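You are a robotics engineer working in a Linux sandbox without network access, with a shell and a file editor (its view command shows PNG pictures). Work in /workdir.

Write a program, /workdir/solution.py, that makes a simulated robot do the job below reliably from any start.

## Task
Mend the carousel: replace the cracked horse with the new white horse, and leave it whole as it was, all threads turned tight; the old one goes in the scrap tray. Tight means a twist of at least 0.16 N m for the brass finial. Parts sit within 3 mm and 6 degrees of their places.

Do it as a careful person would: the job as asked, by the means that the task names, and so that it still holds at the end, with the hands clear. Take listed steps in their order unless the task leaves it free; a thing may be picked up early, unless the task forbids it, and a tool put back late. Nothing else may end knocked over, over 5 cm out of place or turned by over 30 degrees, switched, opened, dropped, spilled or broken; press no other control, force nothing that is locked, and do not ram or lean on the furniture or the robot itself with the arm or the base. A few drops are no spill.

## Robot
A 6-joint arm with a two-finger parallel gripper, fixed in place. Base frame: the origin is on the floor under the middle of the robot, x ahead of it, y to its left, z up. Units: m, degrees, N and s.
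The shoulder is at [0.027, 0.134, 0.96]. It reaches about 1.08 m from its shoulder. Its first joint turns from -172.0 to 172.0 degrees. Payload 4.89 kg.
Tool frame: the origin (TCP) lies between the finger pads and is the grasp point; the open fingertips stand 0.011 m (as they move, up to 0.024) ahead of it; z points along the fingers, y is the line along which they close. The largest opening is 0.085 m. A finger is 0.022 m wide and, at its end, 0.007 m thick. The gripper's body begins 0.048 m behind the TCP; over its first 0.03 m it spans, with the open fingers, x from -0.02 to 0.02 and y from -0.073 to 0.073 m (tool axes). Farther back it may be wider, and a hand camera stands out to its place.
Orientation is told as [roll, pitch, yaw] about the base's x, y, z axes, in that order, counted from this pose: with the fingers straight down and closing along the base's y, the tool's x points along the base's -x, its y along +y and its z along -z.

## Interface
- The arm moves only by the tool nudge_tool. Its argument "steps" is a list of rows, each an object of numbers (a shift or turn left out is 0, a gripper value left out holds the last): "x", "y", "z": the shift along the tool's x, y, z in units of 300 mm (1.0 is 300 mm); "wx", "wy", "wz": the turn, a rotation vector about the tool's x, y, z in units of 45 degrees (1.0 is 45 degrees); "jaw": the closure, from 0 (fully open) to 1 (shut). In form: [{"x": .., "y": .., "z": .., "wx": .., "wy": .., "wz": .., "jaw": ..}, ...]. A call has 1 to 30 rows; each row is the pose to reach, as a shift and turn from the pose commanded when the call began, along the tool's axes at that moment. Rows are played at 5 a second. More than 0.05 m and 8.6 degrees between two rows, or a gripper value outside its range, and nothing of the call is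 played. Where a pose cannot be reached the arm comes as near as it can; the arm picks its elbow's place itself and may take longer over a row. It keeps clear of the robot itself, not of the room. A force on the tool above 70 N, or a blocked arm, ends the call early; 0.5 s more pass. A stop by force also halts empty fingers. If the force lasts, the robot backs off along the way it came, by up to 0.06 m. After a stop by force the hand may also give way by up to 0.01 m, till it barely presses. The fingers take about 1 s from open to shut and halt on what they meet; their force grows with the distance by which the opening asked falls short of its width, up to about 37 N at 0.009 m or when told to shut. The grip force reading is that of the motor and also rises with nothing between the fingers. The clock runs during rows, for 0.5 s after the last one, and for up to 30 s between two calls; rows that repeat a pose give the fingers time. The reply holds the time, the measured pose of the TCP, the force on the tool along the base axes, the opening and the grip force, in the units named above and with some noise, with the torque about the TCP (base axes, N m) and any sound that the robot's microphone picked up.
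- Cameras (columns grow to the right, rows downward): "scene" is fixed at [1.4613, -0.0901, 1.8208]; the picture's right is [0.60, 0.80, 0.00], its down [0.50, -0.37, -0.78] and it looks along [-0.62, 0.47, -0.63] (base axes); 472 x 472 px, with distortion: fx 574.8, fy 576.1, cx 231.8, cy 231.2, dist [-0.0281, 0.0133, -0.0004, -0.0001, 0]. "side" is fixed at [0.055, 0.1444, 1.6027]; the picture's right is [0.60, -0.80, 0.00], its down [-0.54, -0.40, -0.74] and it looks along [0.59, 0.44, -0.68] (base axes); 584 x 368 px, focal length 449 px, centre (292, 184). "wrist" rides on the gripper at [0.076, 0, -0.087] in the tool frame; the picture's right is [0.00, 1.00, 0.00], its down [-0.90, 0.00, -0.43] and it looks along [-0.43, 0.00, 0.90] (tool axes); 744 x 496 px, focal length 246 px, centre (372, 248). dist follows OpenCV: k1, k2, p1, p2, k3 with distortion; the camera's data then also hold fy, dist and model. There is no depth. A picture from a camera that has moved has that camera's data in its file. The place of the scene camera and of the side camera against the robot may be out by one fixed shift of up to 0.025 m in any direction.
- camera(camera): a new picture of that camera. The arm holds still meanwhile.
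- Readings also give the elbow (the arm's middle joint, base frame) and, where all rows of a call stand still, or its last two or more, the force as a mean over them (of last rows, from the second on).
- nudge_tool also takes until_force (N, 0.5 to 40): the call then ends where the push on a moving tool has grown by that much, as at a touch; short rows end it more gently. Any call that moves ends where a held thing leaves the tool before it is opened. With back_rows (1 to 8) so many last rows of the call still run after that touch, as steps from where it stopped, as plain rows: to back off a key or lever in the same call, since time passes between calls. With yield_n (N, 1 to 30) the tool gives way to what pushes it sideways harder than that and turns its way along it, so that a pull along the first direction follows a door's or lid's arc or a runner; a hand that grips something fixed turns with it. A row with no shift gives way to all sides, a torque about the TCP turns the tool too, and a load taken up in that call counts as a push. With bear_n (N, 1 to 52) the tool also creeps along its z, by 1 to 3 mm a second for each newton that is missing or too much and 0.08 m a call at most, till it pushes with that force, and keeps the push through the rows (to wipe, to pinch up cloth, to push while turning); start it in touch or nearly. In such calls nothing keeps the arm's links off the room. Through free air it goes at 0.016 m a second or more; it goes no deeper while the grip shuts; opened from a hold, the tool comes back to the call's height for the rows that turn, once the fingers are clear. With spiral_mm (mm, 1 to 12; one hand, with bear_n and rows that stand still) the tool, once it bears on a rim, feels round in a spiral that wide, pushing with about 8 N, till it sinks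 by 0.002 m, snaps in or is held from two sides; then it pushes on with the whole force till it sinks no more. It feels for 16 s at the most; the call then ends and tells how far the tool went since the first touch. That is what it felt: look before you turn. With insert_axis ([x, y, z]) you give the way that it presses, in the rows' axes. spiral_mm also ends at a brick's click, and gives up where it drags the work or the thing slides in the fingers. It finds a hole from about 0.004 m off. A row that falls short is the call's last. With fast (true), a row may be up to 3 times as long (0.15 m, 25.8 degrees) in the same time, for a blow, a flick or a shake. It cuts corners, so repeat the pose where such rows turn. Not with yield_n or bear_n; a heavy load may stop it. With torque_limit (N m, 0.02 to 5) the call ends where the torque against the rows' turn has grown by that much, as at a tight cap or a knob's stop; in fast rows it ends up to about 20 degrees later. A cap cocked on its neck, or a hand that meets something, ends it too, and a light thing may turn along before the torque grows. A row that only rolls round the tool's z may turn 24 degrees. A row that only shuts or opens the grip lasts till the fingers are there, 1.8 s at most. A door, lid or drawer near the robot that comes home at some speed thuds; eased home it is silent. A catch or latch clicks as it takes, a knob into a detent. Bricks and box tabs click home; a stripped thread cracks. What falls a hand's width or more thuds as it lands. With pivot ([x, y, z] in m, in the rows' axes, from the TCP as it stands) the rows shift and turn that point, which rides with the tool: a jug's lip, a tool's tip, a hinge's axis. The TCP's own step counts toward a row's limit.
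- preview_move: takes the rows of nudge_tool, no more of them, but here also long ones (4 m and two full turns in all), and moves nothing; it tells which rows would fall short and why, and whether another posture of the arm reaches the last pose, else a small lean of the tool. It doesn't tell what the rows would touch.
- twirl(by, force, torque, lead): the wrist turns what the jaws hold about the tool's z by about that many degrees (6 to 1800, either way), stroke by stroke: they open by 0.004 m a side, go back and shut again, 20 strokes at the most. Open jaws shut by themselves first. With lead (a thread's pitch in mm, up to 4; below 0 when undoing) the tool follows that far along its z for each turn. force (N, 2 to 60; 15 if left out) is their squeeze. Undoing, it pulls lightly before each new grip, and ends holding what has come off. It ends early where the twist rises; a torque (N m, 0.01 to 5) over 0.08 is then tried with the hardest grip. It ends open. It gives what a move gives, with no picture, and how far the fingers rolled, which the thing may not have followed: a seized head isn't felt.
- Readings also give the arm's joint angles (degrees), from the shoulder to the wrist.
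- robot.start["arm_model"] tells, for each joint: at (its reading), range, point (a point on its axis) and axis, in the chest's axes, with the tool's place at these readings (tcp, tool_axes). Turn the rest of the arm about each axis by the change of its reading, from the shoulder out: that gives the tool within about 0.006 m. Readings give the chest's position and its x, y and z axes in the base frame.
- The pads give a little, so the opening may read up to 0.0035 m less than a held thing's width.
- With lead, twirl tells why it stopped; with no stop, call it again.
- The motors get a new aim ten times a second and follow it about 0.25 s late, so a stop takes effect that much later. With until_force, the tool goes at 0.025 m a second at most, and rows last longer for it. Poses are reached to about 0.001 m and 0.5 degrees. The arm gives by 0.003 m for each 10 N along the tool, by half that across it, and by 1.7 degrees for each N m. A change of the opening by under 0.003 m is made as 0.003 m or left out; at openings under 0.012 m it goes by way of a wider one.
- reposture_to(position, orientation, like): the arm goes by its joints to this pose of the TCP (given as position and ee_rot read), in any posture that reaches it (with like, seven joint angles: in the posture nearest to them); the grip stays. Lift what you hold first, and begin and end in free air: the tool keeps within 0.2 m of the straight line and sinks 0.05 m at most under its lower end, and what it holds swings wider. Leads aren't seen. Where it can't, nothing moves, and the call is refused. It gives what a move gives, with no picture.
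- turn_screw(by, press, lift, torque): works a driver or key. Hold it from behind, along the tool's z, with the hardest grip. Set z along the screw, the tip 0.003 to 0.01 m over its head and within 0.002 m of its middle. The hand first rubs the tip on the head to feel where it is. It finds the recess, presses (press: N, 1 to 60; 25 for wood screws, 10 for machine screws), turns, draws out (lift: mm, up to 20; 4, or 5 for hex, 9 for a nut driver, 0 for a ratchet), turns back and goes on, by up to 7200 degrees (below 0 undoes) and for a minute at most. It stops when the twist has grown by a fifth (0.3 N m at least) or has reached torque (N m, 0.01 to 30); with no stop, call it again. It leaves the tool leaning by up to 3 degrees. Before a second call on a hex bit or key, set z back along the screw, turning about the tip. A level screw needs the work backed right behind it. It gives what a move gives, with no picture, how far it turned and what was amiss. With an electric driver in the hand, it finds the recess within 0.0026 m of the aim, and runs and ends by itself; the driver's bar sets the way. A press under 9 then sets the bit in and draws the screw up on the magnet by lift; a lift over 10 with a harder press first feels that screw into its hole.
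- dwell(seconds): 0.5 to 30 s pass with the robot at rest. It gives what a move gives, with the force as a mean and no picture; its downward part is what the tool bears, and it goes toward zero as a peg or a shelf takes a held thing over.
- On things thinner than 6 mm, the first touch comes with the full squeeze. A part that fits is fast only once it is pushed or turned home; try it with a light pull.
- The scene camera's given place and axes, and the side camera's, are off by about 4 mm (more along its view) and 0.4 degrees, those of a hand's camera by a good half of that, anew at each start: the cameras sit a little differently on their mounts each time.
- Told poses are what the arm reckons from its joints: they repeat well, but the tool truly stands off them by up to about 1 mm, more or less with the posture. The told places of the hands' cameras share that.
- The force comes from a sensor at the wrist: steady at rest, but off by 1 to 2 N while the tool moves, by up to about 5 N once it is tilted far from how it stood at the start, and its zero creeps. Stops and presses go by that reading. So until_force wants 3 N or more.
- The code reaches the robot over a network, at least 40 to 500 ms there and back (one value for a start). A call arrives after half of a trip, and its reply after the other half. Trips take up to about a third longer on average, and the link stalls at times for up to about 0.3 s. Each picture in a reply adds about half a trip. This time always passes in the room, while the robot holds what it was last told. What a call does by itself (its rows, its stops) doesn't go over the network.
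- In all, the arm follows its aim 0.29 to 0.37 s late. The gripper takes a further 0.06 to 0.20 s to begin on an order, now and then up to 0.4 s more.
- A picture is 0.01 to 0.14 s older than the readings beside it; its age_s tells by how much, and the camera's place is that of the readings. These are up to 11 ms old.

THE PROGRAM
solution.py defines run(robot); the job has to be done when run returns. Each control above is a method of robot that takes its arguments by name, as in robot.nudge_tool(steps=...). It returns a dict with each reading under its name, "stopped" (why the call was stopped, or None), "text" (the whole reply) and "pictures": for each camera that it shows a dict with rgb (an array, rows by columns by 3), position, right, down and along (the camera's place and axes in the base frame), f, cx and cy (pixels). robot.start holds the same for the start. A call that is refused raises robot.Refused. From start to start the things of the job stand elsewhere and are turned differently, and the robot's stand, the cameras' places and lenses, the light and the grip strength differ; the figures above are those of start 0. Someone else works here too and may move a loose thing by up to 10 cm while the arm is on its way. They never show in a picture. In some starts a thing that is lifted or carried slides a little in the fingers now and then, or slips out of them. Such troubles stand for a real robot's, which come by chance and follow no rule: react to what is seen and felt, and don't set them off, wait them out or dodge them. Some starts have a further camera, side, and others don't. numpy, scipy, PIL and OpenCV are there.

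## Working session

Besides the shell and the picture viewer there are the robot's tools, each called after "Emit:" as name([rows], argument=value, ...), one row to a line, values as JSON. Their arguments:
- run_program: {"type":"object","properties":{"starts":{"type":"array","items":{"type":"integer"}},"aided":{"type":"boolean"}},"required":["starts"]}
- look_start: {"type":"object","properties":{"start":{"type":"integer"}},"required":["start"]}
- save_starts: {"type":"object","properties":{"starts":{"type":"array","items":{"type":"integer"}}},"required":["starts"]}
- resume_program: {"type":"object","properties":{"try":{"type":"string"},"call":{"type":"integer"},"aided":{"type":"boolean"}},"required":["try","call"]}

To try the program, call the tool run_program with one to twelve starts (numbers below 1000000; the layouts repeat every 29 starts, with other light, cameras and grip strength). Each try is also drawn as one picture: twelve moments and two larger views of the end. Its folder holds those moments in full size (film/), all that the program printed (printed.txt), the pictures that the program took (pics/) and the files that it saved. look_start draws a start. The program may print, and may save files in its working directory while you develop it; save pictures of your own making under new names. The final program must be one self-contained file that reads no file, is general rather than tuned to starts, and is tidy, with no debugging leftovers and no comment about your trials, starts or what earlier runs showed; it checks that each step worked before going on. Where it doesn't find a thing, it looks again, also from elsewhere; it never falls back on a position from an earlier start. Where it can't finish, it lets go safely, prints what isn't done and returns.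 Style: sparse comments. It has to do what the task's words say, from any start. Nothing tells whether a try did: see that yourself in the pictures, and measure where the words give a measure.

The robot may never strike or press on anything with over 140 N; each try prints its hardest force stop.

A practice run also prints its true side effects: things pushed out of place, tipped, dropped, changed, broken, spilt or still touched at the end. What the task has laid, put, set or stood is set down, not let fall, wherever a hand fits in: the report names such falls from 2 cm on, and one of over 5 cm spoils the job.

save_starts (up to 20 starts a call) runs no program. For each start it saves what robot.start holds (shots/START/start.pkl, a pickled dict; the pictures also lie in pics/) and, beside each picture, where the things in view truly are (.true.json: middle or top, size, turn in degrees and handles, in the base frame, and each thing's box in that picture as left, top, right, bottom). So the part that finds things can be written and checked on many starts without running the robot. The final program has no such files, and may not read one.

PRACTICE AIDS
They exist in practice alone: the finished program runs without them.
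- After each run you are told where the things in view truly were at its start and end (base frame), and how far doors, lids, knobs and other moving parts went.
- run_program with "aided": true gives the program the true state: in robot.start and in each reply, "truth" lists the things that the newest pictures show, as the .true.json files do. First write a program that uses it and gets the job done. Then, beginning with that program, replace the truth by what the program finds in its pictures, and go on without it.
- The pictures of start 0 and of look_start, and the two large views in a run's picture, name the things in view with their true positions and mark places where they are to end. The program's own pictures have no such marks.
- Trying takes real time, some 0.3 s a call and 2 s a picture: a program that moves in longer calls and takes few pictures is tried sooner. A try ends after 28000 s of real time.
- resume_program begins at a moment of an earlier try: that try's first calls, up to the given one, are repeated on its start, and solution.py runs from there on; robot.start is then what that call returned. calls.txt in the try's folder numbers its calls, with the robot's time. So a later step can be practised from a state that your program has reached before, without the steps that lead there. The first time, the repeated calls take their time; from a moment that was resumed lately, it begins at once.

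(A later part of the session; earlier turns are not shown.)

```bash
cd /workdir && cat src/p2_parts.py
```

```text
# ---------------------------------------------------------------- the parts (own frames, z up)

TABLE = 0.800
CANOPY_SEAT, CANOPY_RADIUS, CANOPY_BORE, HEM = 0.134, 0.075, 0.010, 0.0732
HUB_TOP, HUB_WIDTH = 0.055, 0.0293
ROD_TOP, PITCH, THREAD, FINIAL_LEAD_IN = 0.198, 0.001, 0.0061, 0.0031
FINIAL_WIDTH, FINIAL_GRIP, FINIAL_HEIGHT = 0.025, 0.011, 0.030
RING, DECK, PEG, POLE_TOP, POLE_WIDTH = 0.050, 0.041, 0.011, 0.101, 0.004
BLOCK_HALF, BLOCK_TOP, BLOCK_SEAT = 0.0374, 0.016, 0.005
TRAY_HALF, TRAY_TOP, TRAY_FLOOR = 0.085, 0.035, 0.004


def roof_height(radius):
    return np.interp(radius, MM * np.array([22, 30, 40, 55, 70]), MM * np.array([33.8, 28.6, 23.9, 18.0, 13.7]))


def canopy_model(eye):
    if eye[2] < 0.01:
        return underside_model(eye)
    r = np.linspace(0.022, 0.068, 8)[:, None]
    z = roof_height(r)
    slope = np.gradient(z[:, 0], r[:, 0])[:, None]
    rows = [arc(0.0147, 0.0388, BLUE, half_round(eye, False, 12)),
            arc(0.0147, 0.0534, BLUE, half_round(eye, True, 12))]
    for k in range(12):
        out, cream = heading(30.0 * k), heading(30.0 * k + (90 if k % 2 else -90))
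        rows.append(edges(r * out + z * EZ - 0.45 * MM * cream, out + slope * EZ, cream, RED))
        hem = 30.0 * k + np.array([6, 12, 18, 24])
        rows.append(arc(0.0727, 0.0128, (0, -0.3, 1), hem) if k % 2 else arc(0.0732, 0.0128, RED, hem))
    return np.vstack(rows)


def underside_model(eye):
    angles = np.arange(5, 360, 10)
    faces_eye = heading(angles) @ eye > CANOPY_RADIUS
    rows = [arc(0.0748, 0.0, ANY, angles[~faces_eye]), arc(0.0752, 0.0125, ANY, angles[faces_eye]),
            arc(0.003, CANOPY_BORE, DARK, angles[::4])]
    for k in range(12):
        out, cream = heading(30.0 * k), heading(30.0 * k + (-90 if k % 2 else 90))
        rows.append(line(HEM * out + 0.001 * EZ, HEM * out + 0.009 * EZ, cream, RED, 2))
    return np.vstack(rows)


CREAM = np.array([182.0, 171.0, 146.0])
CREAM_STRIPES = 0.05 * heading(45.0 + 60 * np.arange(6)) + roof_height(0.05) * EZ


def base_model(eye):
    rows = [arc(0.0753, 0.0389, PALE, np.arange(0, 360, 7.5)),
            arc(0.0188, 0.1442, BLUE, half_round(eye, True, 12, 90)),
            post(eye, (0, 0, 0), 0.0025, 0.146, 0.196, WARM, 8)]
    for foot in RING * heading(90.0 * np.arange(4)):
        rows.append(box(eye, foot, 0.0074, 0.0406, 0.0511, WARM, 4))
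        rows.append(post(eye, foot, 0.0016, 0.110, 0.140, WARM, 4))
    rows = np.vstack(rows)
    sight = rows[:, :2] - eye[:2]
    share = -(sight @ eye[:2]) / (sight ** 2).sum(1)
    nearest = eye + share[:, None] * (rows[:, :3] - eye)
    behind_column = (share < 0.98) & (np.hypot(*nearest[:, :2].T) < 0.013) & (nearest[:, 2] < 0.146)
    return rows[~behind_column]


def block_model(eye):
    return box(eye, np.zeros(3), BLOCK_HALF, 0.0, BLOCK_TOP, WARM, 12)


def tray_model(eye):
    return box(eye, np.zeros(3), TRAY_HALF, 0.004, TRAY_TOP, WARM, 12)


def outline(eye, limbs, channel):
    """The silhouette of tapered limbs, each given by two balls (x, y, z, radius)."""
    a, b = limbs[:, 0], limbs[:, 1]
    steps = np.linspace(0, 1, 9)[:, None, None]
    balls = (a + steps * (b - a)).reshape(-1, 4)
    middles = (a + steps[1::2] * (b - a)).reshape(-1, 4)
    flank = unit(np.cross(middles[:, :3] - eye, np.tile((b - a)[:, :3], (4, 1))))
    ends = np.unique(limbs.reshape(-1, 4), axis=0)
    u = unit(np.cross(ends[:, :3] - eye, EX + 0.01))
    v = unit(np.cross(ends[:, :3] - eye, u))
    out = np.vstack([flank, -flank] + [u * np.cos(t) + v * np.sin(t) for t in np.arange(8) * np.pi / 4])
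    centres = np.vstack([middles, middles] + [ends] * 8)
    points = centres[:, :3] + centres[:, 3:] * out
    rays, sight = unit(points - eye), balls[:, :3] - eye
    passes = np.sqrt(np.maximum((sight ** 2).sum(1) - (rays @ sight.T) ** 2, 0))
    outer = (passes > balls[:, 3] - 0.12 * MM).all(1)
    return edges(points[outer], np.cross(rays[outer], out[outer]), out[outer], channel)


def limbs_of(strands):
    return MM * np.array([pair for strand in strands for pair in zip(strand, strand[1:])])


HORSE_LIMBS = limbs_of([
    [(-13, 0, 50.9, 8.2), (0.1, 0, 50.5, 7.8), (11, 0, 51.6, 8.4)],
    [(13.5, 0, 54.8, 5.7), (19.4, 0, 67.9, 4.6)],
    [(20.3, 0, 69.9, 4.6), (28.8, 0, 63.2, 2.6)],
    [(-18.7, 0, 55, 2.2), (-26.1, 0, 52.2, 3), (-27.7, 0, 39.5, 1.3)],
    [(7.9, 0, 59.6, 2), (16.5, 0, 73, 2)],
] + [[(x, side * y, z, r) for x, y, z, r in strand] for side in (1, -1) for strand in (
    [(-14.3, 4.6, 45.8, 3.5), (-14.9, 4.5, 35.7, 2.4), (-20, 4.5, 29.9, 1.7)],
    [(12, 4.5, 46.7, 3.1), (24.3, 4.6, 43.3, 2.2), (22.8, 4.3, 35.1, 1.6)],
    [(18.3, 1.5, 73.3, 0.1), (18.5, 2.6, 77, 0.8)],
)])
HORSE_COAT = MM * np.array([(x, 0, z) for x, z in (
    (-17, 51), (-14, 53), (-14, 48), (-11, 51), (7, 49), (10, 50), (13, 49), (18, 63), (20, 67), (25, 66))])
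HORSE_FLESH = np.vstack([balls[:, :3] + 0.5 * balls[:, 3:] * way for way in (EX, EY, EZ, -EX, -EY, -EZ)
                         for balls in np.linspace(HORSE_LIMBS[:4, 0], HORSE_LIMBS[:4, 1], 3)])
HORSE_SADDLE = MM * np.array([(-3, 0, 54), (-1, 0, 53), (-4, 0, 56)])
HORSE_TAIL = MM * np.array([(-24, 0, 53), (-26, 0, 50)])


def horse_model(eye):
    return np.vstack([outline(eye, HORSE_LIMBS, ANY),
                      post(eye, (0, 0, 0), 0.0016, 0.016, 0.034, WARM, 4),
                      post(eye, (0, 0, 0), 0.0016, 0.066, 0.100, WARM, 6),
                      arc(0.0062, 0.0121, WARM, half_round(eye, False, 10, 120))])


def finial_model(eye):
    radius, tip = FINIAL_WIDTH / 2, FINIAL_HEIGHT * EZ
    side = unit(np.cross(EZ, eye))
    spike = np.vstack([line(0.022 * EZ + 0.0062 * out, tip + 0.0005 * out, out + 0.6 * EZ, WARM, 4)
                       for out in (side, -side)] + [edges(tip, side, EZ, WARM)] * 3)
    sight = spike[:, :3] - eye
    behind = spike[:, :3] + sight * ((FINIAL_GRIP - spike[:, 2]) / sight[:, 2])[:, None]
    rows = [post(eye, (0, 0, 0), radius, 0.0, FINIAL_GRIP, WARM, 3), spike[np.hypot(*behind[:, :2].T) > radius]]
    for z, up in ((0.0, -1), (FINIAL_GRIP, 1)):
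        angles = half_round(eye, (eye[2] - z) * up > 0, 14)
        rows.append(arc(radius, z, WARM, angles, heading(angles) + up * EZ))
    return np.vstack(rows)


def rings(*circles):
    return MM * np.vstack([r * heading(np.arange(count) * 360 / count) + z * EZ for r, z, count in circles])


def tagged(points, value):
    return np.c_[points, np.full(len(points), value)]


# Balls (x, y, z, radius) that outline a part.
CANOPY_BALLS = tagged(rings((72, 3, 24), (72, 10.5, 24), (50, 15, 16), (27, 13, 8), (30, 25, 8), (0, 13, 1),
                            (11.7, 52, 8)), 0.003)
FINIAL_BALLS = tagged(rings((10.5, 2, 12), (10.5, 9, 12), (4, 21, 4), (0, 28, 1)), 0.002)
HORSE_BALLS = np.vstack([np.unique(HORSE_LIMBS.reshape(-1, 4), axis=0), (0, 0, 0.005, 0.005), (0, 0, 0.012, 0.006),
                         tagged(MM * np.outer((24, 36, 68, 78, 88, 99), EZ), 0.002)])


def socket_pose(base, index):
    """Where a horse stands when it is in that socket: it faces anticlockwise."""
    return base @ upright(RING * heading(90.0 * index) + DECK * EZ, 90.0 * index + 90)


# ---------------------------------------------------------------- rough search on level maps

def contrast(rgb, a, b):
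    return (rgb[..., a] - rgb[..., b]) / (rgb[..., a] + rgb[..., b] + 12)


def ramp(value, low, high):
    return np.clip((value - low) / (high - low), 0, 1)


class Chart:
    """A square patch of the room, seen from above."""

    def __init__(self, centre, span, cell):
        self.centre, self.cell = centre, cell
        steps = np.arange(-span, span + cell / 2, cell)
        self.xy = np.stack(np.meshgrid(centre[0] + steps, centre[1] + steps), -1)

    def look(self, view, z):
        points = np.dstack([self.xy, np.full(self.xy.shape[:2], z)])
        rgb, seen = view.colours(points)
        return rgb, seen & ((points - view.eye) @ view.axes[2] > 0.02)

    def distance(self, point):
        return np.linalg.norm(self.xy - np.asarray(point)[:2], axis=-1)

    def offsets(self, radius):
        n = int(radius / self.cell) + 1
        return np.meshgrid(*[np.arange(-n, n + 1) * self.cell] * 2)

    def mean(self, values, kernel):
        kernel = np.asarray(kernel, np.float32)
        return cv2.filter2D(values.astype(np.float32), -1, kernel / np.abs(kernel).sum(),
                            borderType=cv2.BORDER_CONSTANT)

    def peaks(self, score, apart, least, count=3):
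        score, found = score.copy(), []
        while len(found) < count and score.max() > least:
            found.append(np.unravel_index(np.argmax(score), score.shape))
            score[self.distance(self.xy[found[-1]]) < apart] = -np.inf
        return found


def stripe_map(chart, view, z):
    """Response to a six-fold red and cream roof; its phase gives the roof's turn."""
    dx, dy = chart.offsets(0.07)
    wave = np.exp(6j * np.arctan2(dy, dx))
    total = 0
    for radius in (0.032, 0.047, 0.062):
        rgb, seen = chart.look(view, z + roof_height(radius))
        red = ramp(contrast(rgb, 0, 1), 0.12, 0.36) * seen
        ring = np.abs(np.hypot(dx, dy) - radius) < 0.007
        total = total + chart.mean(red, ring * wave.real) + 1j * chart.mean(red, ring * wave.imag)
    return total / 3


def bare_table(rgb, seen):
    """How much each cell looks like the blue sideboard top, in the present light."""
    blue = contrast(rgb, 2, 0)
    sample = blue[seen & (blue > 0.12)]
    tint = np.median(sample) if len(sample) > 50 else 0.3
    return np.where(seen, ramp(blue, 0.35 * tint, 0.65 * tint), 0.4)


def wood(rgb):
    return ramp(contrast(rgb, 0, 2), 0.12, 0.22) * ramp(contrast(rgb, 0, 1), 0.34, 0.28)


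def brass(rgb):
    return ramp(contrast(rgb, 1, 2), 0.2, 0.35)


def gold(rgb):
    """Brass in any light, but not wood."""
    red, green, blue = np.moveaxis(rgb, -1, 0)
    return ramp(contrast(rgb, 1, 2), 0.11, 0.21) * ramp((green - blue) / np.maximum(red - blue, 1), 0.48, 0.58)


def cream(rgb):
    return ramp(contrast(rgb, 0, 2), -0.06, 0.0) * ramp(contrast(rgb, 0, 1), 0.16, 0.1) * ramp(rgb[..., 1], 70, 100)


def coat(rgb):
    return ramp(contrast(rgb, 0, 1), 0.16, 0.12) * ramp(np.abs(contrast(rgb, 0, 2) - 0.13), 0.22, 0.16) \
        * ramp(rgb[..., 1], 55, 85)


def grey(rgb):
    tone = contrast(rgb, 2, 0)
    return ramp(tone, 0.17, 0.1) * ramp(tone, -0.25, -0.17) * ramp(rgb[..., 1], 150, 115)


def shape_guesses(chart, view, z, stuff, inner, outer, square=False):
    """Poses on the table of rings or squares made of that stuff, with bare table round them."""
    rgb, seen = chart.look(view, TABLE + z)
    inside, around = np.where(seen, stuff(rgb), 0.2), bare_table(rgb, seen)
    dx, dy = chart.offsets(1.42 * (outer + 0.016))
    yaws, scores = np.arange(-45, 45, 7.5) if square else np.zeros(1), []
    for c, s, _ in heading(yaws):
        size = np.maximum(abs(c * dx + s * dy), abs(c * dy - s * dx)) if square else np.hypot(dx, dy)
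        scores.append(chart.mean(inside, (size >= inner) & (size < outer)) *
                      (0.2 + 0.8 * chart.mean(around, (size > outer) & (size < outer + 0.016))))
    scores = np.array(scores)
    return [upright(at_height(chart.xy[cell], TABLE), yaws[scores[:, cell[0], cell[1]].argmax()])
            for cell in chart.peaks(scores.max(0), outer, 0.25)]


def canopy_guesses(chart, view):
    found = []
    for z in (TABLE + CANOPY_SEAT, TABLE):
        stripes = stripe_map(chart, view, z)
        found += [(abs(stripes[cell]), at_height(chart.xy[cell], z), np.angle(stripes[cell], deg=True) / 6 - 15)
                  for cell in chart.peaks(np.abs(stripes), 0.05, 0.12, 2)]
    return [upright(p, yaw) for _, p, yaw in sorted(found, key=lambda row: -row[0])]


def base_guesses(chart, view):
    yaws = np.arange(-45, 45, 2.0)
    sockets = RING * heading(yaws[:, None] + 90.0 * np.arange(4))[:, :, None] \
        + np.linspace(DECK, DECK + PEG, 3)[:, None] * EZ
    rings = shape_guesses(chart, view, DECK / 2, cream, 0.06, CANOPY_RADIUS + 0.004)
    return [upright(p, yaws[brass(view.colours(p + sockets)[0]).mean((1, 2)).argmax()])
            for p in [at_height(chart.centre, TABLE)] + [ring.p for ring in rings]]


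def finial_guesses(chart, view):
    return shape_guesses(chart, view, FINIAL_GRIP, brass, 0, FINIAL_WIDTH / 2)


def block_guesses(chart, view):
    return shape_guesses(chart, view, BLOCK_TOP, wood, 0.015, BLOCK_HALF, square=True)


def tray_guesses(chart, view):
    return shape_guesses(chart, view, TRAY_TOP, grey, 0.04, TRAY_HALF, square=True)


def horse_likeness(view, pose):
    """How well coat, saddle and tail show where a horse in that pose would have them."""
    body, saddle, tail = (view.colours(pose(p))[0] for p in (HORSE_COAT, HORSE_SADDLE, HORSE_TAIL))
    return coat(body).mean() * (1 + ramp(contrast(saddle, 0, 1), 0.1, 0.3).mean()
                                + ramp(contrast(tail, 0, 2), 0.15, 0.35).mean()) / 3


def tanness(view, pose):
    """The cracked horse has yellowed: this is above 0 for its coat and below 0 for a white one."""
    rgb = view.colours(pose(HORSE_FLESH))[0]
    return float((coat(rgb) * (2 * ramp(contrast(rgb, 0, 2), 0.11, 0.16) - 1)).mean())


# ---------------------------------------------------------------- search in any attitude
# Marks are points of a part, listed by the stain that the pictures must show there.
# Those tagged 1 show only from above, and those tagged -1 only from below.

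def stripe_marks(phase):
    angles = phase + 60.0 * np.arange(6)
    return np.vstack([tagged(r * heading(angles) + roof_height(r) * EZ, 1) for r in (0.03, 0.048, 0.064)]
                     + [tagged(HEM * heading(angles + aside) + 0.005 * EZ, -1) for aside in (21, 30, 39)])


GOLD, COAT, IVORY, SCARLET = range(4)
FINIAL_MARKS = {GOLD: tagged(rings((11.8, 0.7, 12), (11.8, 10.3, 12), (5.5, 20.5, 6), (0, 15, 1), (0, 25, 2),
                                   (0, 28, 3)), 0)}
HORSE_MARKS = {COAT: tagged(np.vstack([HORSE_COAT, MM * np.array([(x, y, z) for y in (4.5, -4.5) for x, z in (
                   (-14.5, 43), (-15, 36), (16, 46), (24, 42))])]), 0),
               GOLD: tagged(MM * np.outer((2, 6, 10, 13, 19, 25, 31, 70, 77, 84, 91, 98), EZ), 0)}
CANOPY_MARKS = {IVORY: np.vstack([stripe_marks(45), tagged(rings((52, 10, 12), (25, 10, 6)), -1)]),
                SCARLET: stripe_marks(15)}


def stained(view, point, grain):
    """Copies of the view that hold the stains, from widely blurred to sharp."""
    rgb, scale = view.rgb, view.f[0] / np.linalg.norm(point - view.eye)

    def narrow(values):
        return cv2.morphologyEx(np.float32(values), cv2.MORPH_TOPHAT, np.ones((int(0.03 * scale) | 1,) * 2))

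    pale = coat(rgb) * ramp(narrow(rgb[..., 0]) / (rgb[..., 0] + 10), 0.08, 0.25)
    stains = np.dstack([narrow(gold(rgb)), pale, cream(rgb), ramp(contrast(rgb, 0, 1), 0.2, 0.32)])
    for blur in (0.007 * grain, 0.003 * grain, 0.0015 * grain, 0.0006):
        blurred = copy(view)
        blurred.rgb = cv2.GaussianBlur(np.float32(stains * view.clear[..., None]), (0, 0), blur * scale)
        yield blurred


def agreement(marks, views, places, attitudes):
    """For each of the poses, how well the marks lie on their stains."""
    score = 1.0
    for stain, rows in marks.items():
        points = places[:, None] + rows[:, :3] @ attitudes.transpose(0, 2, 1)
        shown = [np.where(seen, stains[..., stain], 0.3) for stains, seen in (view.colours(points) for view in views)]
        facing = [np.outer(((view.eye - places) * attitudes[..., 2]).sum(1), rows[:, 3]) >= 0 for view in views]
        score = score * np.average(shown, (0, 2), facing) ** (1 / len(marks))
    return score


def grounded(height):
    """How likely a part is to stay that high above the floor."""
    return ramp(height, -0.008, -0.002) * (0.7 + 0.3 * ramp(height, 0.005, 0.002))


class Part:
    """A thing with its last known pose; it looks the same after each turn by period degrees."""

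    def __init__(self, name, model, guesses=None, period=360.0, least=0.5):
        self.name, self.model, self.guesses = name, model, guesses
        self.period, self.least, self.pose = period, least, None

    def match(self, view, guess, lean=0.0):
        found = fit(self.model, [view], guess, (0.005, 0.005, 0.0007, lean, 8))
        if gap(found.p, guess.p) > 0.003:
            found = fit(self.model, [view], upright(at_height(found.p, guess.p[2]), found.yaw),
                        (0.005, 0.005, 0.0007, lean, 8))
        return found if found.support >= self.least else None

    def spot(self, view, centre=None):
        """Looks for the upright part at its last place, then all round. Tells whether it was found."""
        found = None
        if self.pose:
            level = TABLE + CANOPY_SEAT * (self.pose.p[2] > TABLE + CANOPY_SEAT / 2)
            found = self.match(view, upright(at_height(self.pose.p, level), self.pose.yaw))
        if not found or found.support < 0.7:
            chart = Chart(self.pose.p, 0.24, 0.002) if centre is None else Chart(centre, 0.5, 0.003)
            matches = [found] + [self.match(view, guess) for guess in self.guesses(chart, view)]
            found = max(filter(None, matches), key=lambda pose: pose.support, default=None)
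        if found and self.pose:
            turn = found.yaw - self.pose.yaw
            found.R = found.R @ turned(EZ, wrap(turn, self.period) - turn)
        self.pose = found or self.pose
        return bool(found)


class Loose(Part):
    """A part that gets carried. Each kind has its width between the fingers, balls, marks and middle,
    the footprint that it needs when set down, and the holds by which it can be picked up after a fall.
    """
    grain, doubt, askews, fallen = 1, 0.0, (0, 25, -25), False

    def resting(self, point, R):
        """The pose in that attitude with its middle over the point, and its lowest spot at that height."""
        lowest = (self.balls[:, :3] @ R[2] - self.balls[:, 3]).min()
        return Pose(at_height(point - R @ self.middle, point[2] - lowest), R)

    def tipped(self, lean):
        """Its present attitude, tipped up or down to that lean and turned towards x."""
        return turned(EY, lean - self.pose.lean) @ turned(EZ, -self.pose.course) @ self.pose.R

    def heights(self, places, attitudes, floor):
        points = places[:, None] + self.balls[:, :3] @ attitudes.transpose(0, 2, 1)
        return (points[..., 2] - self.balls[:, 3] - floor(points)).min(1)

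    def evolve(self, stages, seed, leans, floor):
        """Breeds poses round the seed until the marks lie on their stains; half of them rest on the floor."""
        rng = np.random.default_rng(0)
        middles = seed + rng.normal(0, 0.005 * self.grain, (1200, 3))
        turns = Rotation.from_euler('ZYZ', rng.uniform((0, leans[0], 0), (360, leans[1], 360), (1200, 3)), True)
        for step in range(18):
            attitudes, fine = turns.as_matrix(), 0.86 ** step
            heights = self.heights(middles - attitudes @ self.middle, attitudes, floor)
            middles[1::2, 2] -= heights[1::2]
            heights[1::2] = 0
            places = middles - attitudes @ self.middle
            score = agreement(self.marks, stages[step // 6], places, attitudes) * grounded(heights)
            best = np.argsort(-score)[:int(150 * fine)]
            parents, noise = np.repeat(np.resize(best, 300), 2), rng.normal(0, fine, (600, 6))
            noise[:2 * len(best)] = 0
            middles = middles[parents] + 0.004 * self.grain * noise[:, :3]
            turns = Rotation.from_rotvec(0.3 * noise[:, 3:]) * turns[parents]
        return Pose(places[best[0]], attitudes[best[0]]), score.max()

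    def sightings(self, views, near, room, floor):
        """Poses in any attitude that agree with pictures of the point, the best first."""
        wide, *stages = zip(*(stained(view, near, self.grain) for view in views))
        chart, stain = room.chart, next(iter(self.marks))
        levels = TABLE + self.grain * np.arange(0.008, 0.07, 0.012)
        votes = np.array([sum(stains[..., stain] * seen for stains, seen in (chart.look(view, z) for view in wide))
                          for z in levels]) * room.open() * np.exp(-2 * chart.distance(near))
        found = []
        for cell, leans in product(chart.peaks(votes.max(0), 0.02 + 0.01 * self.grain, 0.1, 5),
                                   ((0, 55), (55, 100), (80, 115), (115, 180))):
            seed = at_height(chart.xy[cell], levels[votes[:, cell[0], cell[1]].argmax()])
            guess, score = self.evolve(stages, seed, leans, floor)
            if score > 0.35:
                pose = fit(self.model, views, guess, (0.003, 0.003, 0.003, 12, 12), (4, 3, 2, 2, 2))
                pose.support *= score * grounded(self.heights(pose.p[None], pose.R[None], floor)[0])
                found.append(pose)
        return sorted(found, key=lambda pose: -pose.support)

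    def in_hand(self, view, guess):
        """Where the part is in the fingers: it may have slid down. Shifts below doubt are not believed."""
        best = fit(self.model, [view], guess, (0.002, 0.002, 0.001, 2, 3))
        for drop in (0.003, 0.006, 0.01):
            lower = fit(self.model, [view], raised(guess, -drop), (0.001, 0.001, 0.003, 4, 3))
            if lower.support > best.support + 0.04:
                best = lower
        if best.support < self.least - 0.05 or close(best, guess, self.doubt, 6):
            return guess
        return best if close(best, guess, 0.002, 3) else fit(self.model, [view], best, (0.002, 0.002, 0.003, 4, 3))
```

```bash
cd /workdir && cat src/p3_arm.py src/p4_room.py
```

```text
# ---------------------------------------------------------------- the arm

SHOULDER = np.array([0.06, 0.0, 0.96])
ARM_SPAN, ARM_SIDE, WRIST_SIDE, WRIST_STEP, HAND_LENGTH = 0.811, 0.134, 0.127, 0.100, 0.242
ROLL_LIMIT, FULL_OPENING = 168.0, 0.085
DOWN = np.diag([-1.0, 1.0, -1.0])


class Trouble(Exception):
    """A step did not work out."""


class Lost(Trouble):
    """A part cannot be found or got at."""


def hand(p, yaw, tilt=0.0):
    """A tool pose: the camera looks towards yaw, and the fingers point that way by tilt."""
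    return Pose(p, turned(EZ, yaw) @ turned(EY, -tilt) @ DOWN)


def backed(tool, by):
    return Pose(tool.p - by * tool.R[:, 2], tool.R)


def outward(point):
    return bearing(point - SHOULDER)


def joints(tool):
    """The reach to spare, and the angles of the first and the last joint."""
    wrist = tool.p - HAND_LENGTH * tool.R[:, 2] - SHOULDER
    first = bearing(wrist) - np.degrees(np.arcsin(ARM_SIDE / max(gap(wrist, (0, 0)), ARM_SIDE)))
    across = heading(first + 90)
    out = unit(np.cross(tool.R[:, 2], across))
    reach = ARM_SPAN - np.linalg.norm(wrist - ARM_SIDE * across - WRIST_STEP * out)
    return reach, first, bearing((-out @ tool.R[:, 0], out @ tool.R[:, 1]))


def spare(tool):
    reach, _, last = joints(tool)
    return min(reach, (ROLL_LIMIT - abs(last)) * MM)


def eased(tool):
    """The same pose, leaning outward as far as it takes to reach it."""
    axis = np.cross(heading(outward(tool.p)), EZ)
    for lean in range(0, 46, 3):
        pose = Pose(tool.p, turned(axis, lean) @ tool.R)
        if joints(pose)[0] > 0.004:
            break
    return pose


def to_state(tool):
    """Place, swing away from the vertical, and the yaw that the last joint can get to."""
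    swing = unit(np.cross(tool.R[:, 2], EZ)) * np.degrees(np.arccos(np.clip(-tool.R[2, 2], -1, 1)))
    yaw = Pose(tool.p, turned(swing, -1) @ tool.R @ DOWN).yaw
    _, first, last = joints(tool)
    return np.r_[tool.p, swing[:2], first - last + wrap(yaw - first + last)]


def from_state(state):
    return Pose(state[:3], turned(np.r_[state[3:5], 0], 1) @ turned(EZ, state[5]) @ DOWN)


def waypoints(poses, pace, swing):
    states, way = [to_state(pose) for pose in poses], []
    for a, b in zip(states, states[1:]):
        count = int(max(np.linalg.norm((b - a)[:3]) / pace, np.linalg.norm((b - a)[3:]) / swing)) + 1
        way += list(np.linspace(a, b, count + 1)[1:])
    return way


class Arm:
    """Rows count from the commanded pose, which is not told: aim estimates it from the readings."""

    def __init__(self, robot):
        self.robot, self.mount, self.balance = robot, np.zeros(6), np.ones(3)
        self.note(robot.start)

    def note(self, reply, aim=None):
        self.reply, self.width = reply, reply['width']
        self.tool = Pose(reply['position'],
                         Rotation.from_euler('xyz', reply['ee_rot'], degrees=True).as_matrix() @ DOWN)
        if aim is None or reply['stopped'] or not close(aim, self.tool, 0.004, 3):
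            self.aim, self.doubt = self.tool, 4.0
        else:
            gain = self.doubt / (1 + self.doubt)
            self.aim, self.doubt = moved(aim, gain * between(aim, self.tool)), gain + 0.1

    def play(self, moves, opening=None, **options):
        """Plays rows of shift (m) and turn (degrees) in the tool's axes. Tells if it was stopped."""
        jaw = {} if opening is None else {'jaw': 1 - opening / FULL_OPENING}
        scale = np.repeat([0.3, 45.0], 3)
        rows = [dict(zip(('x', 'y', 'z', 'wx', 'wy', 'wz'), (move / scale).tolist()), **jaw) for move in moves]
        aim = None if 'bear_n' in options else moved(self.aim, moves[-1])
        self.note(self.robot.nudge_tool(steps=rows, **options), aim)
        return bool(self.reply['stopped'])

    def follow(self, poses, pace, opening=None, **options):
        start, way = to_state(self.aim), waypoints([self.aim, *poses], pace, 7.5)
        while way:
            part = list(takewhile(lambda state: np.linalg.norm((state - start)[3:]) < 160, way[:29]))
            way, start = way[len(part):], part[-1]
            if self.play([between(self.aim, from_state(state)) for state in part + [start]], opening, **options):
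                return True
        return False

    def go(self, *poses, pace=0.04, opening=None):
        if spare(poses[-1]) < -0.004:
            raise Trouble('a pose is out of reach')
        if self.follow(poses, pace, opening):
            raise Trouble(self.reply['stopped'])
        if not close(self.tool, poses[-1], 0.008, 6):
            raise Trouble('the arm fell short')

    def settle(self, pose):
        for _ in range(3):
            if not close(self.tool, pose, 0.0006, 0.7):
                self.go(pose, pace=0.015)

    def touch(self, pose, force=3.0, pace=0.002):
        """Moves slowly towards the pose. Tells whether something was met on the way."""
        return self.follow([pose], pace, until_force=force)

    def roll(self, degrees, advance=0.0, step=24.0, **options):
        """Turns about the tool's z; clockwise from above is positive. Tells if it was stopped."""
        count = int(abs(degrees) / step) + 1
        shares = np.minimum(np.arange(1, count + 2) / count, 1)
        return self.play(shares[:, None] * (0, 0, advance, 0, 0, degrees), **options)

    def twirl(self, **options):
        self.note(self.robot.twirl(**options))
        return self.reply['stopped'] or ''

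    def jaws(self, opening):
        self.play([np.zeros(6)], opening)

    def feel(self, seconds=0.5):
        """The mean force, with the arm at rest."""
        self.note(self.robot.dwell(seconds=seconds), self.aim)
        return np.array(self.reply.get('mean force', self.reply['force']))

    def look(self):
        for _ in range(3):
            self.picture = self.robot.camera(camera='wrist')['pictures']['wrist']
            if np.linalg.norm(self.tool(CAMERA_AT) - self.picture['position']) < 0.001:
                break
            self.feel()
        return View(self.picture, self.width, self.mount, self.balance)


# ---------------------------------------------------------------- the sideboard
# Obstacles are clouds of points, each the top of something that stands on the sideboard.

TALL = 0.27


def disc(point, radius, height):
    r, angle = np.meshgrid(np.linspace(0, radius, int(radius / 0.015) + 2), np.arange(0, 360, 10))
    return at_height(point, TABLE + height) + (r[..., None] * heading(angle)).reshape(-1, 3)


def slab(pose, half, rim, middle):
    steps = np.linspace(-half, half, int(half / 0.005))
    return pose([(x, y, rim if max(abs(x), abs(y)) == half else middle) for x in steps for y in steps])


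def shell(pose, balls):
    ways = np.vstack([np.eye(3), -np.eye(3)])
    return (pose(balls[:, :3])[:, None] + balls[:, None, 3:] * ways).reshape(-1, 3)


def placed(pose, balls):
    return np.c_[pose(balls[:, :3]), balls[:, 3]]


def arm_balls(tool, opening):
    """Balls that enclose the hand, the wrist and the end of the forearm; the first four are the fingertips."""
    half = opening / 2 / MM
    tips = [(x, side * (half + 3), 18, 6) for x in (-6, 6) for side in (-1, 1)]
    links = [(0, side * y, z, r) for side in (-1, 1)
             for y, z, r in ((half + 4, 0, 11), (half + 12, -20, 20), (half / 2 + 30, -60, 32))]
    body = [(0, 0, -95, 45), (76, 0, -97, 36), (0, 0, -160, 52), (0, 0, -240, 75)]
    across = heading(joints(tool)[1] + 90)
    bend = backed(tool, HAND_LENGTH).p - WRIST_STEP * unit(np.cross(tool.R[:, 2], across))
    end = bend - WRIST_SIDE * across
    forearm = end + np.outer((0.09, 0.18, 0.27), unit(SHOULDER - end) + 0.15 * EZ)
    return np.vstack([placed(tool, MM * np.array(tips + links + body)), tagged([bend, end], 0.075),
                      tagged(forearm, 0.058)])


def tip_height(tool, opening):
    corners = [(x, side * (opening / 2 + 0.007), fingertips(opening)) for x in (-0.011, 0.011) for side in (-1, 1)]
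    return tool(corners)[:, 2].min()


def nearby(balls, obstacles):
    low, high = (balls[:, :3] - balls[:, 3:]).min(0) - 0.03, (balls[:, :2] + balls[:, 3:]).max(0) + 0.03
    return obstacles[(obstacles > low).all(1) & (obstacles[:, :2] < high).all(1)]


def clearance(balls, obstacles):
    apart = balls[:, None, :3] - nearby(balls, obstacles)
    apart[..., 2] = np.maximum(apart[..., 2], 0)
    return (np.linalg.norm(apart, axis=2) - balls[:, 3:]).min(initial=1.0)


def lift_over(balls, obstacles):
    """By how much the balls must go up, or may come down, to just touch the obstacles."""
    apart = nearby(balls - (0, 0, 1, 0), obstacles) - balls[:, None, :3]
    chord = balls[:, 3:] ** 2 - (apart[..., :2] ** 2).sum(2)
    return (apart[..., 2][chord > 0] + np.sqrt(chord[chord > 0])).max(initial=-1.0)


def ease(tool, obstacles, opening):
    """The smallest margin that the arm has in this pose: to its reach, the top and the obstacles."""
    if tool.R[2, 2] > -0.3:
        return -1.0
    balls = arm_balls(tool, opening)
    margin = min(spare(tool), spare(raised(tool, 0.04)), (balls[4:, 2] - balls[4:, 3]).min() - TABLE)
    return min(margin, clearance(balls, obstacles)) if margin > 0 else -1.0


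class Room:
    """What the pictures, taken from above the sideboard, show of its bare top."""

    def __init__(self, views, centre):
        self.chart = Chart(centre, 0.65, 0.005)
        self.blue = np.zeros(self.chart.xy.shape[:2], np.uint8)
        self.known = np.zeros_like(self.blue, bool)
        self.see(*views)
        points = self.chart.xy[self.bare > 0]
        _, size, angle = cv2.minAreaRect(points.astype(np.float32))
        away = outward(at_height(centre, 0))
        self.facing = away + wrap(angle + 90 * (size[0] > size[1]) - away, 180)
        self.depth = self.chart.xy @ heading(self.facing)[:2]
        self.front, self.back = self.depth[self.bare > 0].min(), self.depth[self.bare > 0].max()

    def see(self, *views):
        for view in views:
            self.blue |= bare_table(*self.chart.look(view, TABLE)) > 0.5
        bare = cv2.medianBlur(self.blue, 3)
        _, labels, stats, _ = cv2.connectedComponentsWithStats(cv2.dilate(bare, np.ones((7, 7))))
        if len(stats) < 2:
            raise Trouble('the sideboard is not seen')
        self.bare = bare * (labels == 1 + stats[1:, cv2.CC_STAT_AREA].argmax())

    def explain(self, point, radius):
        """What hides the top round this point is a known thing."""
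        self.known |= self.chart.distance(point) < radius

    def open(self):
        """The cells where a fallen part could lie."""
        near_bare = cv2.dilate(self.bare, np.ones((7, 7))) > 0
        return near_bare | self.known & (self.depth > self.front) & (self.depth < self.back)

    def off_wall(self, tool, balls):
        """The pose, moved out from the wall until the balls clear it."""
        towards = heading(self.facing)
        excess = (balls[:, :3] @ towards + balls[:, 3]).max() - self.back + 0.01
        return Pose(tool.p - max(excess, 0) * towards, tool.R)

    def free(self, obstacles):
        """For each cell, the radius of bare top round it."""
        bare = self.bare * (self.depth > self.front)
        cells = np.round((obstacles[:, :2] - self.chart.xy[0, 0]) / self.chart.cell).astype(int)
        bare[tuple(np.clip(cells, 0, len(bare) - 1).T[::-1])] = 0
        return cv2.distanceTransform(bare, cv2.DIST_L2, 5) * self.chart.cell

    def obstacles(self):
        """The wall, and whatever else hides the top; that is taken to be tall."""
        wall = (self.depth > self.back - 0.008) & (self.depth < self.back + 0.1)
        unknown = (self.depth > self.front + 0.015) & (self.bare == 0) & ~self.known & (self.depth <= self.back)
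        unknown = cv2.morphologyEx(np.uint8(unknown), cv2.MORPH_OPEN, np.ones((3, 3)))
        tops = np.dstack([self.chart.xy, TABLE + np.where(wall, 2.0, TALL * unknown)])[::2, ::2]
        return tops[tops[..., 2] > TABLE]
```

```bash
cd /workdir && cat src/p5_job.py
```

```text
# ---------------------------------------------------------------- handling the parts

CRUISE, CARRY = 1.06, TABLE + 0.064
FINIAL_TCP, HUB_PINCH, POLE_PINCH = 0.0259, 0.0425, 0.093
SWINGS = np.array(sorted(range(-180, 180, 20), key=abs))
NUDGES = 0.0013 * np.vstack([np.zeros((2, 3)), heading(np.array([0, 180, 90, 270])),
                             1.6 * heading(np.array([45, 225, 135, 315]))])


def finial_grip(point, yaw):
    return hand(point + FINIAL_TCP * EZ, yaw)


def hub_grip(point, yaw):
    return backed(hand(point + HUB_PINCH * EZ, yaw, 15), fingertips(HUB_WIDTH))


def pole_grip(horse, swing, tilt):
    return backed(hand(horse(POLE_PINCH * EZ), horse.yaw + 90 + swing, tilt), 0.015)


def low_grips(pinch, yaw, width, floor):
    """Grips with the fingertips on a point just above the floor, closing across that bearing."""
    for side, tilt in ((0, -40), (0, -55), (180, 30), (180, 42), (0, -20), (180, 0), (0, 0), (0, 30), (180, -20),
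                       (180, -40)):
        tool = backed(hand(pinch, yaw + side, tilt), fingertips(width) - 0.009)
        yield raised(tool, max(floor(pinch) + 0.002 - tip_height(tool, width), 0))


def rests(part, point, attitudes, yaw):
    """Poses of the part at rest on the point: each of the attitudes, turned ever farther from the yaw."""
    return [part.resting(point, turned(EZ, yaw + swing) @ R) for R in attitudes for swing in SWINGS]


class Finial(Loose):
    width, balls, marks, middle = FINIAL_WIDTH, FINIAL_BALLS, FINIAL_MARKS, FINIAL_GRIP / 2 * EZ
    footprint, doubt, askews = 0.03, 0.0025, (0, 25, -25, 55, -55, 90)
    grip = staticmethod(finial_grip)

    def holds(self, pose, askew, floor):
        return [(tool, self.width) for tool in low_grips(pose(self.middle), pose.course + askew, self.width, floor)]

    def lying(self):
        """Attitudes in which it stays down."""
        return [self.tipped(123), self.tipped(90)]

    def standing(self):
        """Attitudes in which it stands, or from which it rights itself."""
        return [self.tipped(lean) for lean in (0, 15, 28, 38)]


class Canopy(Loose):
    width, balls, marks, middle = HUB_WIDTH, CANOPY_BALLS, CANOPY_MARKS, 0.02 * EZ
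    footprint, grain = CANOPY_RADIUS + 0.006, 3
    grip = staticmethod(hub_grip)

    def holds(self, pose, askew, floor):
        """By the hub, by the rim from above and below, or by the hem from inside and outside."""
        rim = [backed(hand(0.055 * heading(a) + 0.0112 * EZ, a + 180 + askew, 106) @ upright(0 * EZ, side),
                      fingertips(0.013)) for a in SWINGS for side in (90, -90)]
        hem = [backed(hand(HEM * heading(a) + 0.008 * EZ, a + side, 180), fingertips(0))
               for a in SWINGS for side in (90, -90)]
        grips = ([hub_grip(0 * EZ, yaw) for yaw in SWINGS], self.width), (rim, 0.013), (hem, 0.003)
        return [(pose @ tool, width) for tools, width in grips for tool in tools
                if tip_height(pose @ tool, width + 0.014) > floor((pose @ tool).p) + 0.002]

    def lying(self):
        return [self.tipped(145)]

    def standing(self):
        return [self.tipped(0)] + [self.tipped(lean) @ turned(EZ, roll)
                                   for lean in (40, 52) for roll in (0, 30, -30, 60, -60)]


class Horse(Loose):
    width, balls, marks, middle = POLE_WIDTH, HORSE_BALLS, HORSE_MARKS, 0.06 * EZ
    footprint, askews = 0.06, (0, 25, -25, 45, -45)
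    grip = staticmethod(finial_grip)

    def holds(self, pose, askew, floor):
        """By the top of the pole, or by the peg."""
        body = shell(pose, self.balls[(self.balls[:, 2] > 0.028) & (self.balls[:, 2] < 0.066)])
        return [(tool, self.width) for height in (0.088, 0.003)
                for tool in low_grips(pose(height * EZ), pose.course + askew, self.width, floor)
                if clearance(arm_balls(tool, self.width + 0.014), body) > 0]

    def lying(self):
        """On its side if the hand allows; else so that it topples onto its side, or as it is."""
        return [leaning(lean, side * roll) for lean, roll in ((80, 90), (90, 90), (90, 50), (90, 130))
                for side in (1, -1)] + [self.tipped(self.pose.lean)] * (self.pose.lean > 60)


class Bench:
    """The arm, the things on the sideboard, and ways to find, take and place them."""

    def __init__(self, robot):
        self.arm = Arm(robot)
        self.base = Part('carousel', base_model, base_guesses, 90)
        self.block = Part('block', block_model, block_guesses, 90)
        self.tray = Part('tray', tray_model, tray_guesses, 90, 0.45)
        self.canopy = Canopy('canopy', canopy_model, canopy_guesses, 60)
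        self.finial = Finial('finial', finial_model, finial_guesses, 0.01, 0.45)
        self.old, self.new = Horse('cracked horse', horse_model), Horse('new horse', horse_model)
        self.centre = self.room = self.socket = self.held = self.grasp = self.span = None
        self.tried = []

    # ---- what stands where

    def shapes(self, *without):
        """A cloud of points for each of the carousel's upper parts, wherever it is."""
        clouds = {'column': np.vstack([disc(self.centre, 0.019, z) for z in (DECK, 0.145)]),
                  'rod': np.vstack([disc(self.centre, 0.004, z) for z in (0.145, ROD_TOP)]),
                  self.new: np.vstack([disc(self.block.pose.p, 0.03, z) for z in (0.03, 0.107)])}
        if self.socket is None:
            clouds['horses'] = np.vstack([disc(self.centre, 0.06, z) for z in (DECK, 0.142)])
        else:
            clouds.update({k: shell(socket_pose(self.base.pose, self.socket + k), HORSE_BALLS) for k in (1, 2, 3)})
        clouds.update({part: shell(part.pose, part.balls)
                       for part in (self.canopy, self.finial, self.old, self.new) if part.pose})
        return [cloud for part, cloud in clouds.items() if part not in (self.held, *without)]

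    def obstacles(self, *without):
        flats = [slab(part.pose, *size) for part, size in ((self.tray, (TRAY_HALF, TRAY_TOP, TRAY_FLOOR)),
                                                           (self.block, (BLOCK_HALF, BLOCK_TOP, BLOCK_TOP)))
                 if part not in without]
        return np.vstack([self.room.obstacles(), disc(self.centre, CANOPY_RADIUS, DECK), *flats,
                          *self.shapes(*without)])

    def floor(self, points):
        """The heights at which a thing would lie there."""
        height = DECK * (np.linalg.norm((points - self.centre)[..., :2], axis=-1) < CANOPY_RADIUS)
        for part, half, top in ((self.tray, TRAY_HALF, TRAY_FLOOR), (self.block, BLOCK_HALF, BLOCK_TOP)):
            height = np.where(np.abs(part.pose.inv()(points)[..., :2]).max(-1) < half, top, height)
        return TABLE + height

    def parking(self, part, taken=()):
        """The best free spot for a part: roomy, near the carousel and well back from the front edge."""
        obstacles, room = self.obstacles(part), self.room
        free = room.free(np.vstack([obstacles, *taken]))[::3, ::3] - part.footprint
        costs = 0.04 * room.chart.distance(self.centre) + 0.1 * np.maximum(room.front + 0.2 - room.depth, 0)
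        best, spot = -1.0, None
        for xy, margin, cost in zip(room.chart.xy[::3, ::3][free > 0], free[free > 0], costs[::3, ::3][free > 0]):
            point = at_height(xy, TABLE)
            for swing in (0, 30, -30):
                if min(0.025, margin) - cost > best:
                    tool = part.grip(point, outward(point) + swing)
                    space = min(0.025, margin, ease(tool, obstacles, part.width + 0.016))
                    if space > 0.002 and space - cost > best:
                        best, spot = space - cost, (point, outward(point) + swing)
        if spot is None:
            raise Trouble(f'there is no room for the {part.name}')
        return spot

    def parked(self, part, attitudes, taken=()):
        """Poses in those attitudes on up to three free spots."""
        points = []
        with suppress(Trouble):
            for _ in range(3):
                points.append(self.parking(part, [*taken, *(disc(point, 0.02, 0) for point in points)])[0])
        return [pose for point in points for pose in rests(part, point, attitudes, self.room.facing + 180)]

    # ---- getting about and looking

    def travel(self, target, opening=None, height=CRUISE):
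        arm, way = self.arm, []
        if gap(arm.tool.p, target.p) > 0.02 or not close(Pose(target.p, arm.tool.R), target, 1.0, 45):
            ends = [eased(raised(end, max(height - end.p[2], 0))) for end in (arm.aim, target)]
            way = ends[:1] * 2 + [from_state(state) for state in waypoints(ends, 0.04, 7.4)] + ends[1:]
        if self.room:
            way = [self.room.off_wall(tool, arm_balls(tool, opening or arm.width)) for tool in way]
        arm.go(*way, target, opening=opening)

    def carry(self, target):
        """Takes the held part to the tool pose, no higher than what stands on the way calls for."""
        arm = self.arm
        load = placed(self.grasp, self.held.balls) + (0, 0, 0, 0.012)
        obstacles = self.obstacles()
        obstacles = obstacles[obstacles[:, 2] < TABLE + 1]
        way, heights = [], []
        for tool in [arm.aim] + [from_state(state) for state in waypoints([arm.aim, target], 0.025, 12)]:
            tool = self.room.off_wall(tool, np.vstack([arm_balls(tool, self.span), placed(tool, load)]))
            balls = np.vstack([arm_balls(tool, self.span) + (0, 0, 0, 0.003), placed(tool, load)])
            sunk = TABLE - (balls[:, 2] - balls[:, 3])[-len(load):].min()
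            way.append(tool)
            heights.append(tool.p[2] + np.clip(lift_over(balls, obstacles), sunk + 0.008, sunk + ROD_TOP - 0.005))
        heights = np.array([max(heights[max(k - 1, 0):k + 2]) for k in range(len(way))])
        heights = np.minimum(np.maximum.accumulate(heights), np.maximum.accumulate(heights[::-1])[::-1])
        heights[0], heights[-1] = max(heights[0], way[0].p[2]), max(heights[-1], way[-1].p[2])
        arm.go(*(eased(Pose(at_height(tool.p, z), tool.R)) for tool, z in zip(way, heights)), target, pace=0.03)

    def look(self):
        view = self.arm.look()
        if self.held:
            self.check_grip()
            self.held.pose = self.held.in_hand(view, self.arm.tool @ self.grasp)
            self.grasp = self.arm.tool.inv() @ self.held.pose
        return view

    def overviews(self):
        away = outward(self.centre)
        for back, side, z in ((0.12, 0, 1.17), (0.12, 0.18, 1.17), (0.14, -0.18, 1.17), (0.22, 0, 1.26)):
            point = self.centre - back * heading(away) + side * heading(away + 90)
            yield eased(hand(at_height(point, z), outward(point) + 20))

    def search(self, part):
        for stance in self.overviews():
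            self.travel(stance, None if self.held else FULL_OPENING)
            view = self.arm.look()
            if part.spot(view, self.centre):
                return view
        raise Lost(f'the {part.name} is not found')

    def sight(self, part, stance, opening=None, height=CRUISE):
        """Goes to the stance that belongs to the part's place, until the part is seen to be there."""
        for _ in range(5):
            before = part.pose
            self.travel(stance(), opening, height)
            view = self.look()
            if not part.spot(view):
                self.search(part)
            elif gap(part.pose.p, before.p) < 0.008 and abs(wrap(part.pose.yaw - before.yaw)) < 10:
                return view
        raise Trouble(f'the {part.name} does not stay put')

    def close_ups(self, part, point):
        """Pictures of the point from three sides, with the other parts blanked out."""
        others, obstacles, chosen, views = self.obstacles(part), self.obstacles(), [], []

        def blocked(stance):
            return clearance(tagged(np.linspace(stance(CAMERA_AT), point + 0.015 * EZ, 20)[:-2], 0.006), others) < 0

        stances = [backed(hand(point, outward(point) + swing, tilt), distance + 0.04 * part.grain)
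                   for distance in (0.07, 0.15, 0.24) for tilt in (10, 30, -10) for swing in SWINGS[:-3]]
        for stance in sorted((tool for tool in stances if ease(tool, obstacles, 0.045) > 0.012), key=blocked):
            side = unit(stance(CAMERA_AT) - point)
            if len(chosen) < 3 and all(side @ unit(other(CAMERA_AT) - point) < 0.9 for other in chosen):
                chosen.append(stance)
        for stance in sorted(chosen, key=lambda tool: abs(to_state(tool)[5] - to_state(self.arm.tool)[5])):
            self.travel(stance, 0.045)
            views.append(self.look())
            for cloud in self.shapes(part) if part is not self.canopy else ():
                views[-1].hide(cloud)
        return views

    def locate(self, part):
        """Finds a part wherever and however it has come to rest."""
        along, back = heading(self.room.facing + 90), heading(self.room.facing)
        middle = self.centre + ((self.room.front + self.room.back) / 2 - self.centre @ back) * back
        places = [part.pose(part.middle)] + [middle + side * along + depth * back for side, depth in (
            (0.16, 0.1), (0.12, -0.12), (-0.16, -0.08), (-0.1, 0.14), (0.4, 0.08), (0.4, -0.12), (-0.4, -0.12))]
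        visited = []
        while places and len(visited) < 14:
            here = at_height(places.pop(0), TABLE + 0.01)
            visited.append(here)
            views = self.close_ups(part, here)
            found = part.sightings(views, here, self.room, self.floor) if len(views) > 1 else []
            if found and found[0].support > 0.35 + 3 * gap(found[0](part.middle), here) / part.grain:
                part.pose = found[0]
                return
            hints = [pose(part.middle) for pose in found if pose.support > 0.2]
            places[:0] = [hint for hint in hints if min(gap(hint, place) for place in visited) > 0.015][:1]
        raise Lost(f'the {part.name} is not found')

    # ---- holding

    def check_grip(self):
        if self.arm.width < 0.4 * self.span:
            part, self.held = self.held, None
            part.pose, part.fallen = self.arm.tool @ self.grasp, True
            if part is not self.canopy:
                part.pose = upright(at_height(part.pose(part.middle), TABLE))
            raise Trouble(f'the {part.name} is not in the fingers')

    def grip(self, part, tool, span=None):
        """Closes on the part. Without a span it is the usual grip, whose width is checked."""
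        arm = self.arm
        arm.settle(backed(tool, 0.02))
        if arm.touch(tool, 4.0, 0.005):
            arm.go(backed(tool, 0.03))
            raise Trouble(f'the fingers met something on their way to the {part.name}')
        arm.settle(tool)
        arm.jaws(0.0)
        self.held, self.grasp, self.span = part, arm.tool.inv() @ part.pose, span or part.width
        self.grasp.p[1] *= part is not self.finial
        self.check_grip()
        if not span and abs(arm.width - part.width) > 0.0028:
            part.fallen = True
            self.release()
            raise Trouble(f'the {part.name} is not gripped properly')

    def release(self):
        arm, part = self.arm, self.held
        part.pose, self.held = arm.tool @ self.grasp, None
        arm.jaws(max(arm.width, self.span) + 0.016)
        arm.go(eased(backed(arm.tool, 0.03)), pace=0.015)

    def tool_for(self, place):
        return place @ self.grasp.inv()

    def plan(self, part, pose, goals, askew=0, least=0.002):
        """A grip and its span with which the part, lying in that pose, can be taken to one of the goals."""
        obstacles = self.obstacles(part)
        holds = [(pose.inv() @ tool, tool, span) for tool, span in part.holds(pose, askew, self.floor)
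                 if all(ease(backed(tool, by), obstacles, span + 0.014) > least for by in (0, 0.03))
                 and not any(close(tool, other, 0.004, 10) for other in self.tried)]
        return next(((tool, span) for goal, (hold, tool, span) in product(goals, holds)
                     if ease(goal @ hold, obstacles, span + 0.014) > 0.007), None)

    def stops(self, part, goals):
        """Ways to lay the part down from which it can be taken to one of the goals."""
        return (stop for stop in self.parked(part, part.lying()) if self.plan(part, stop, goals))

    def pick_up(self, part, goals):
        hold = self.plan(part, part.pose, goals)
        if not hold:
            aims = goals + list(self.stops(part, goals))
            plans = (self.plan(part, part.pose, aims, askew, least)
                     for least in (0.002, -0.006) for askew in part.askews)
            hold = next(filter(None, plans), None)
        if not hold:
            raise Lost(f'the {part.name} lies where the fingers cannot get at it')
        tool, span = hold
        self.tried.append(tool)
        self.travel(backed(tool, 0.03), span + 0.014)
        self.grip(part, tool, span)
        self.arm.go(raised(self.arm.tool, 0.012), pace=0.006)
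        self.tried.pop()

    def reachable(self, goals):
        """The first goal at which the held part can be set down, or else a stop on the way there."""
        part, obstacles = self.held, self.obstacles()
        for goal in chain(goals, self.stops(part, goals)):
            if ease(self.tool_for(goal), obstacles, self.span + 0.014) > 0.003:
                return goal
        raise Trouble(f'there is no way to set the {part.name} down')

    def lay(self, goal):
        """Sets the held part down; the fingertips stay off the floor."""
        arm = self.arm
        self.carry(self.tool_for(raised(goal, 0.025)))
        self.look()
        tool = self.tool_for(goal)
        leeway = tip_height(tool, self.span + 0.016) - self.floor(tool.p) - 0.002
        arm.go(raised(tool, 0.014), pace=0.02)
        if not arm.touch(raised(tool, -min(leeway, 0.014))) and leeway > 0.014 and goal.lean < 10:
            raise Trouble(f'the {self.held.name} found nothing to rest on')
        self.check_grip()
        self.release()

    def stand(self, part, taken=()):
        """Sees to it that the finial or the canopy stands free on the sideboard; gives the yaw to take it with."""
        part.fallen = True
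        for _ in range(6):
            if not self.held:
                self.locate(part)
                pose, obstacles = part.pose, self.obstacles(part)
                for yaw in outward(pose.p) + np.array([0, 30, -30]):
                    if pose.lean < 12 / part.grain and pose.p[2] < TABLE + 0.003 \
                            and ease(part.grip(pose.p, yaw), obstacles, 0.045) > 0.002:
                        part.pose, part.fallen = upright(at_height(pose.p, TABLE), pose.yaw), False
                        return yaw
            goals = self.parked(part, part.standing(), taken)
            if not self.held:
                self.pick_up(part, goals)
            self.lay(self.reachable(goals))
        raise Lost(f'the {part.name} does not stand up')

    def seat(self, place, depth, holder):
        """Lowers the held part by depth into place(), feeling round where it lands on the rim."""
        arm, part = self.arm, self.held
        for nudge in NUDGES:
            arm.settle(raised(self.tool_for(Pose(place().p + nudge, place().R)), depth + 0.003))
            rest = arm.feel()
            for _ in range(4):
                arm.touch(raised(self.tool_for(Pose(place().p + nudge, place().R)), -0.004))
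                push = at_height(arm.feel() - rest, 0)
                self.check_grip()
                if (arm.tool @ self.grasp).p[2] > place().p[2] + 0.0015:
                    self.look()
                left = (arm.tool @ self.grasp).p[2] - place().p[2]
                if left < (0.0015 if depth < 0.02 else 0.003):
                    return
                if left > depth - 0.003:
                    break
                nudge = nudge + 0.0005 * unit(push)
                arm.go(raised(self.tool_for(Pose(place().p + nudge, place().R)), left + 0.001), pace=0.005)
            arm.go(raised(arm.aim, depth + 0.005 - left), pace=0.01)
            holder.spot(self.look())
        raise Trouble(f'the {part.name} does not go in')
```

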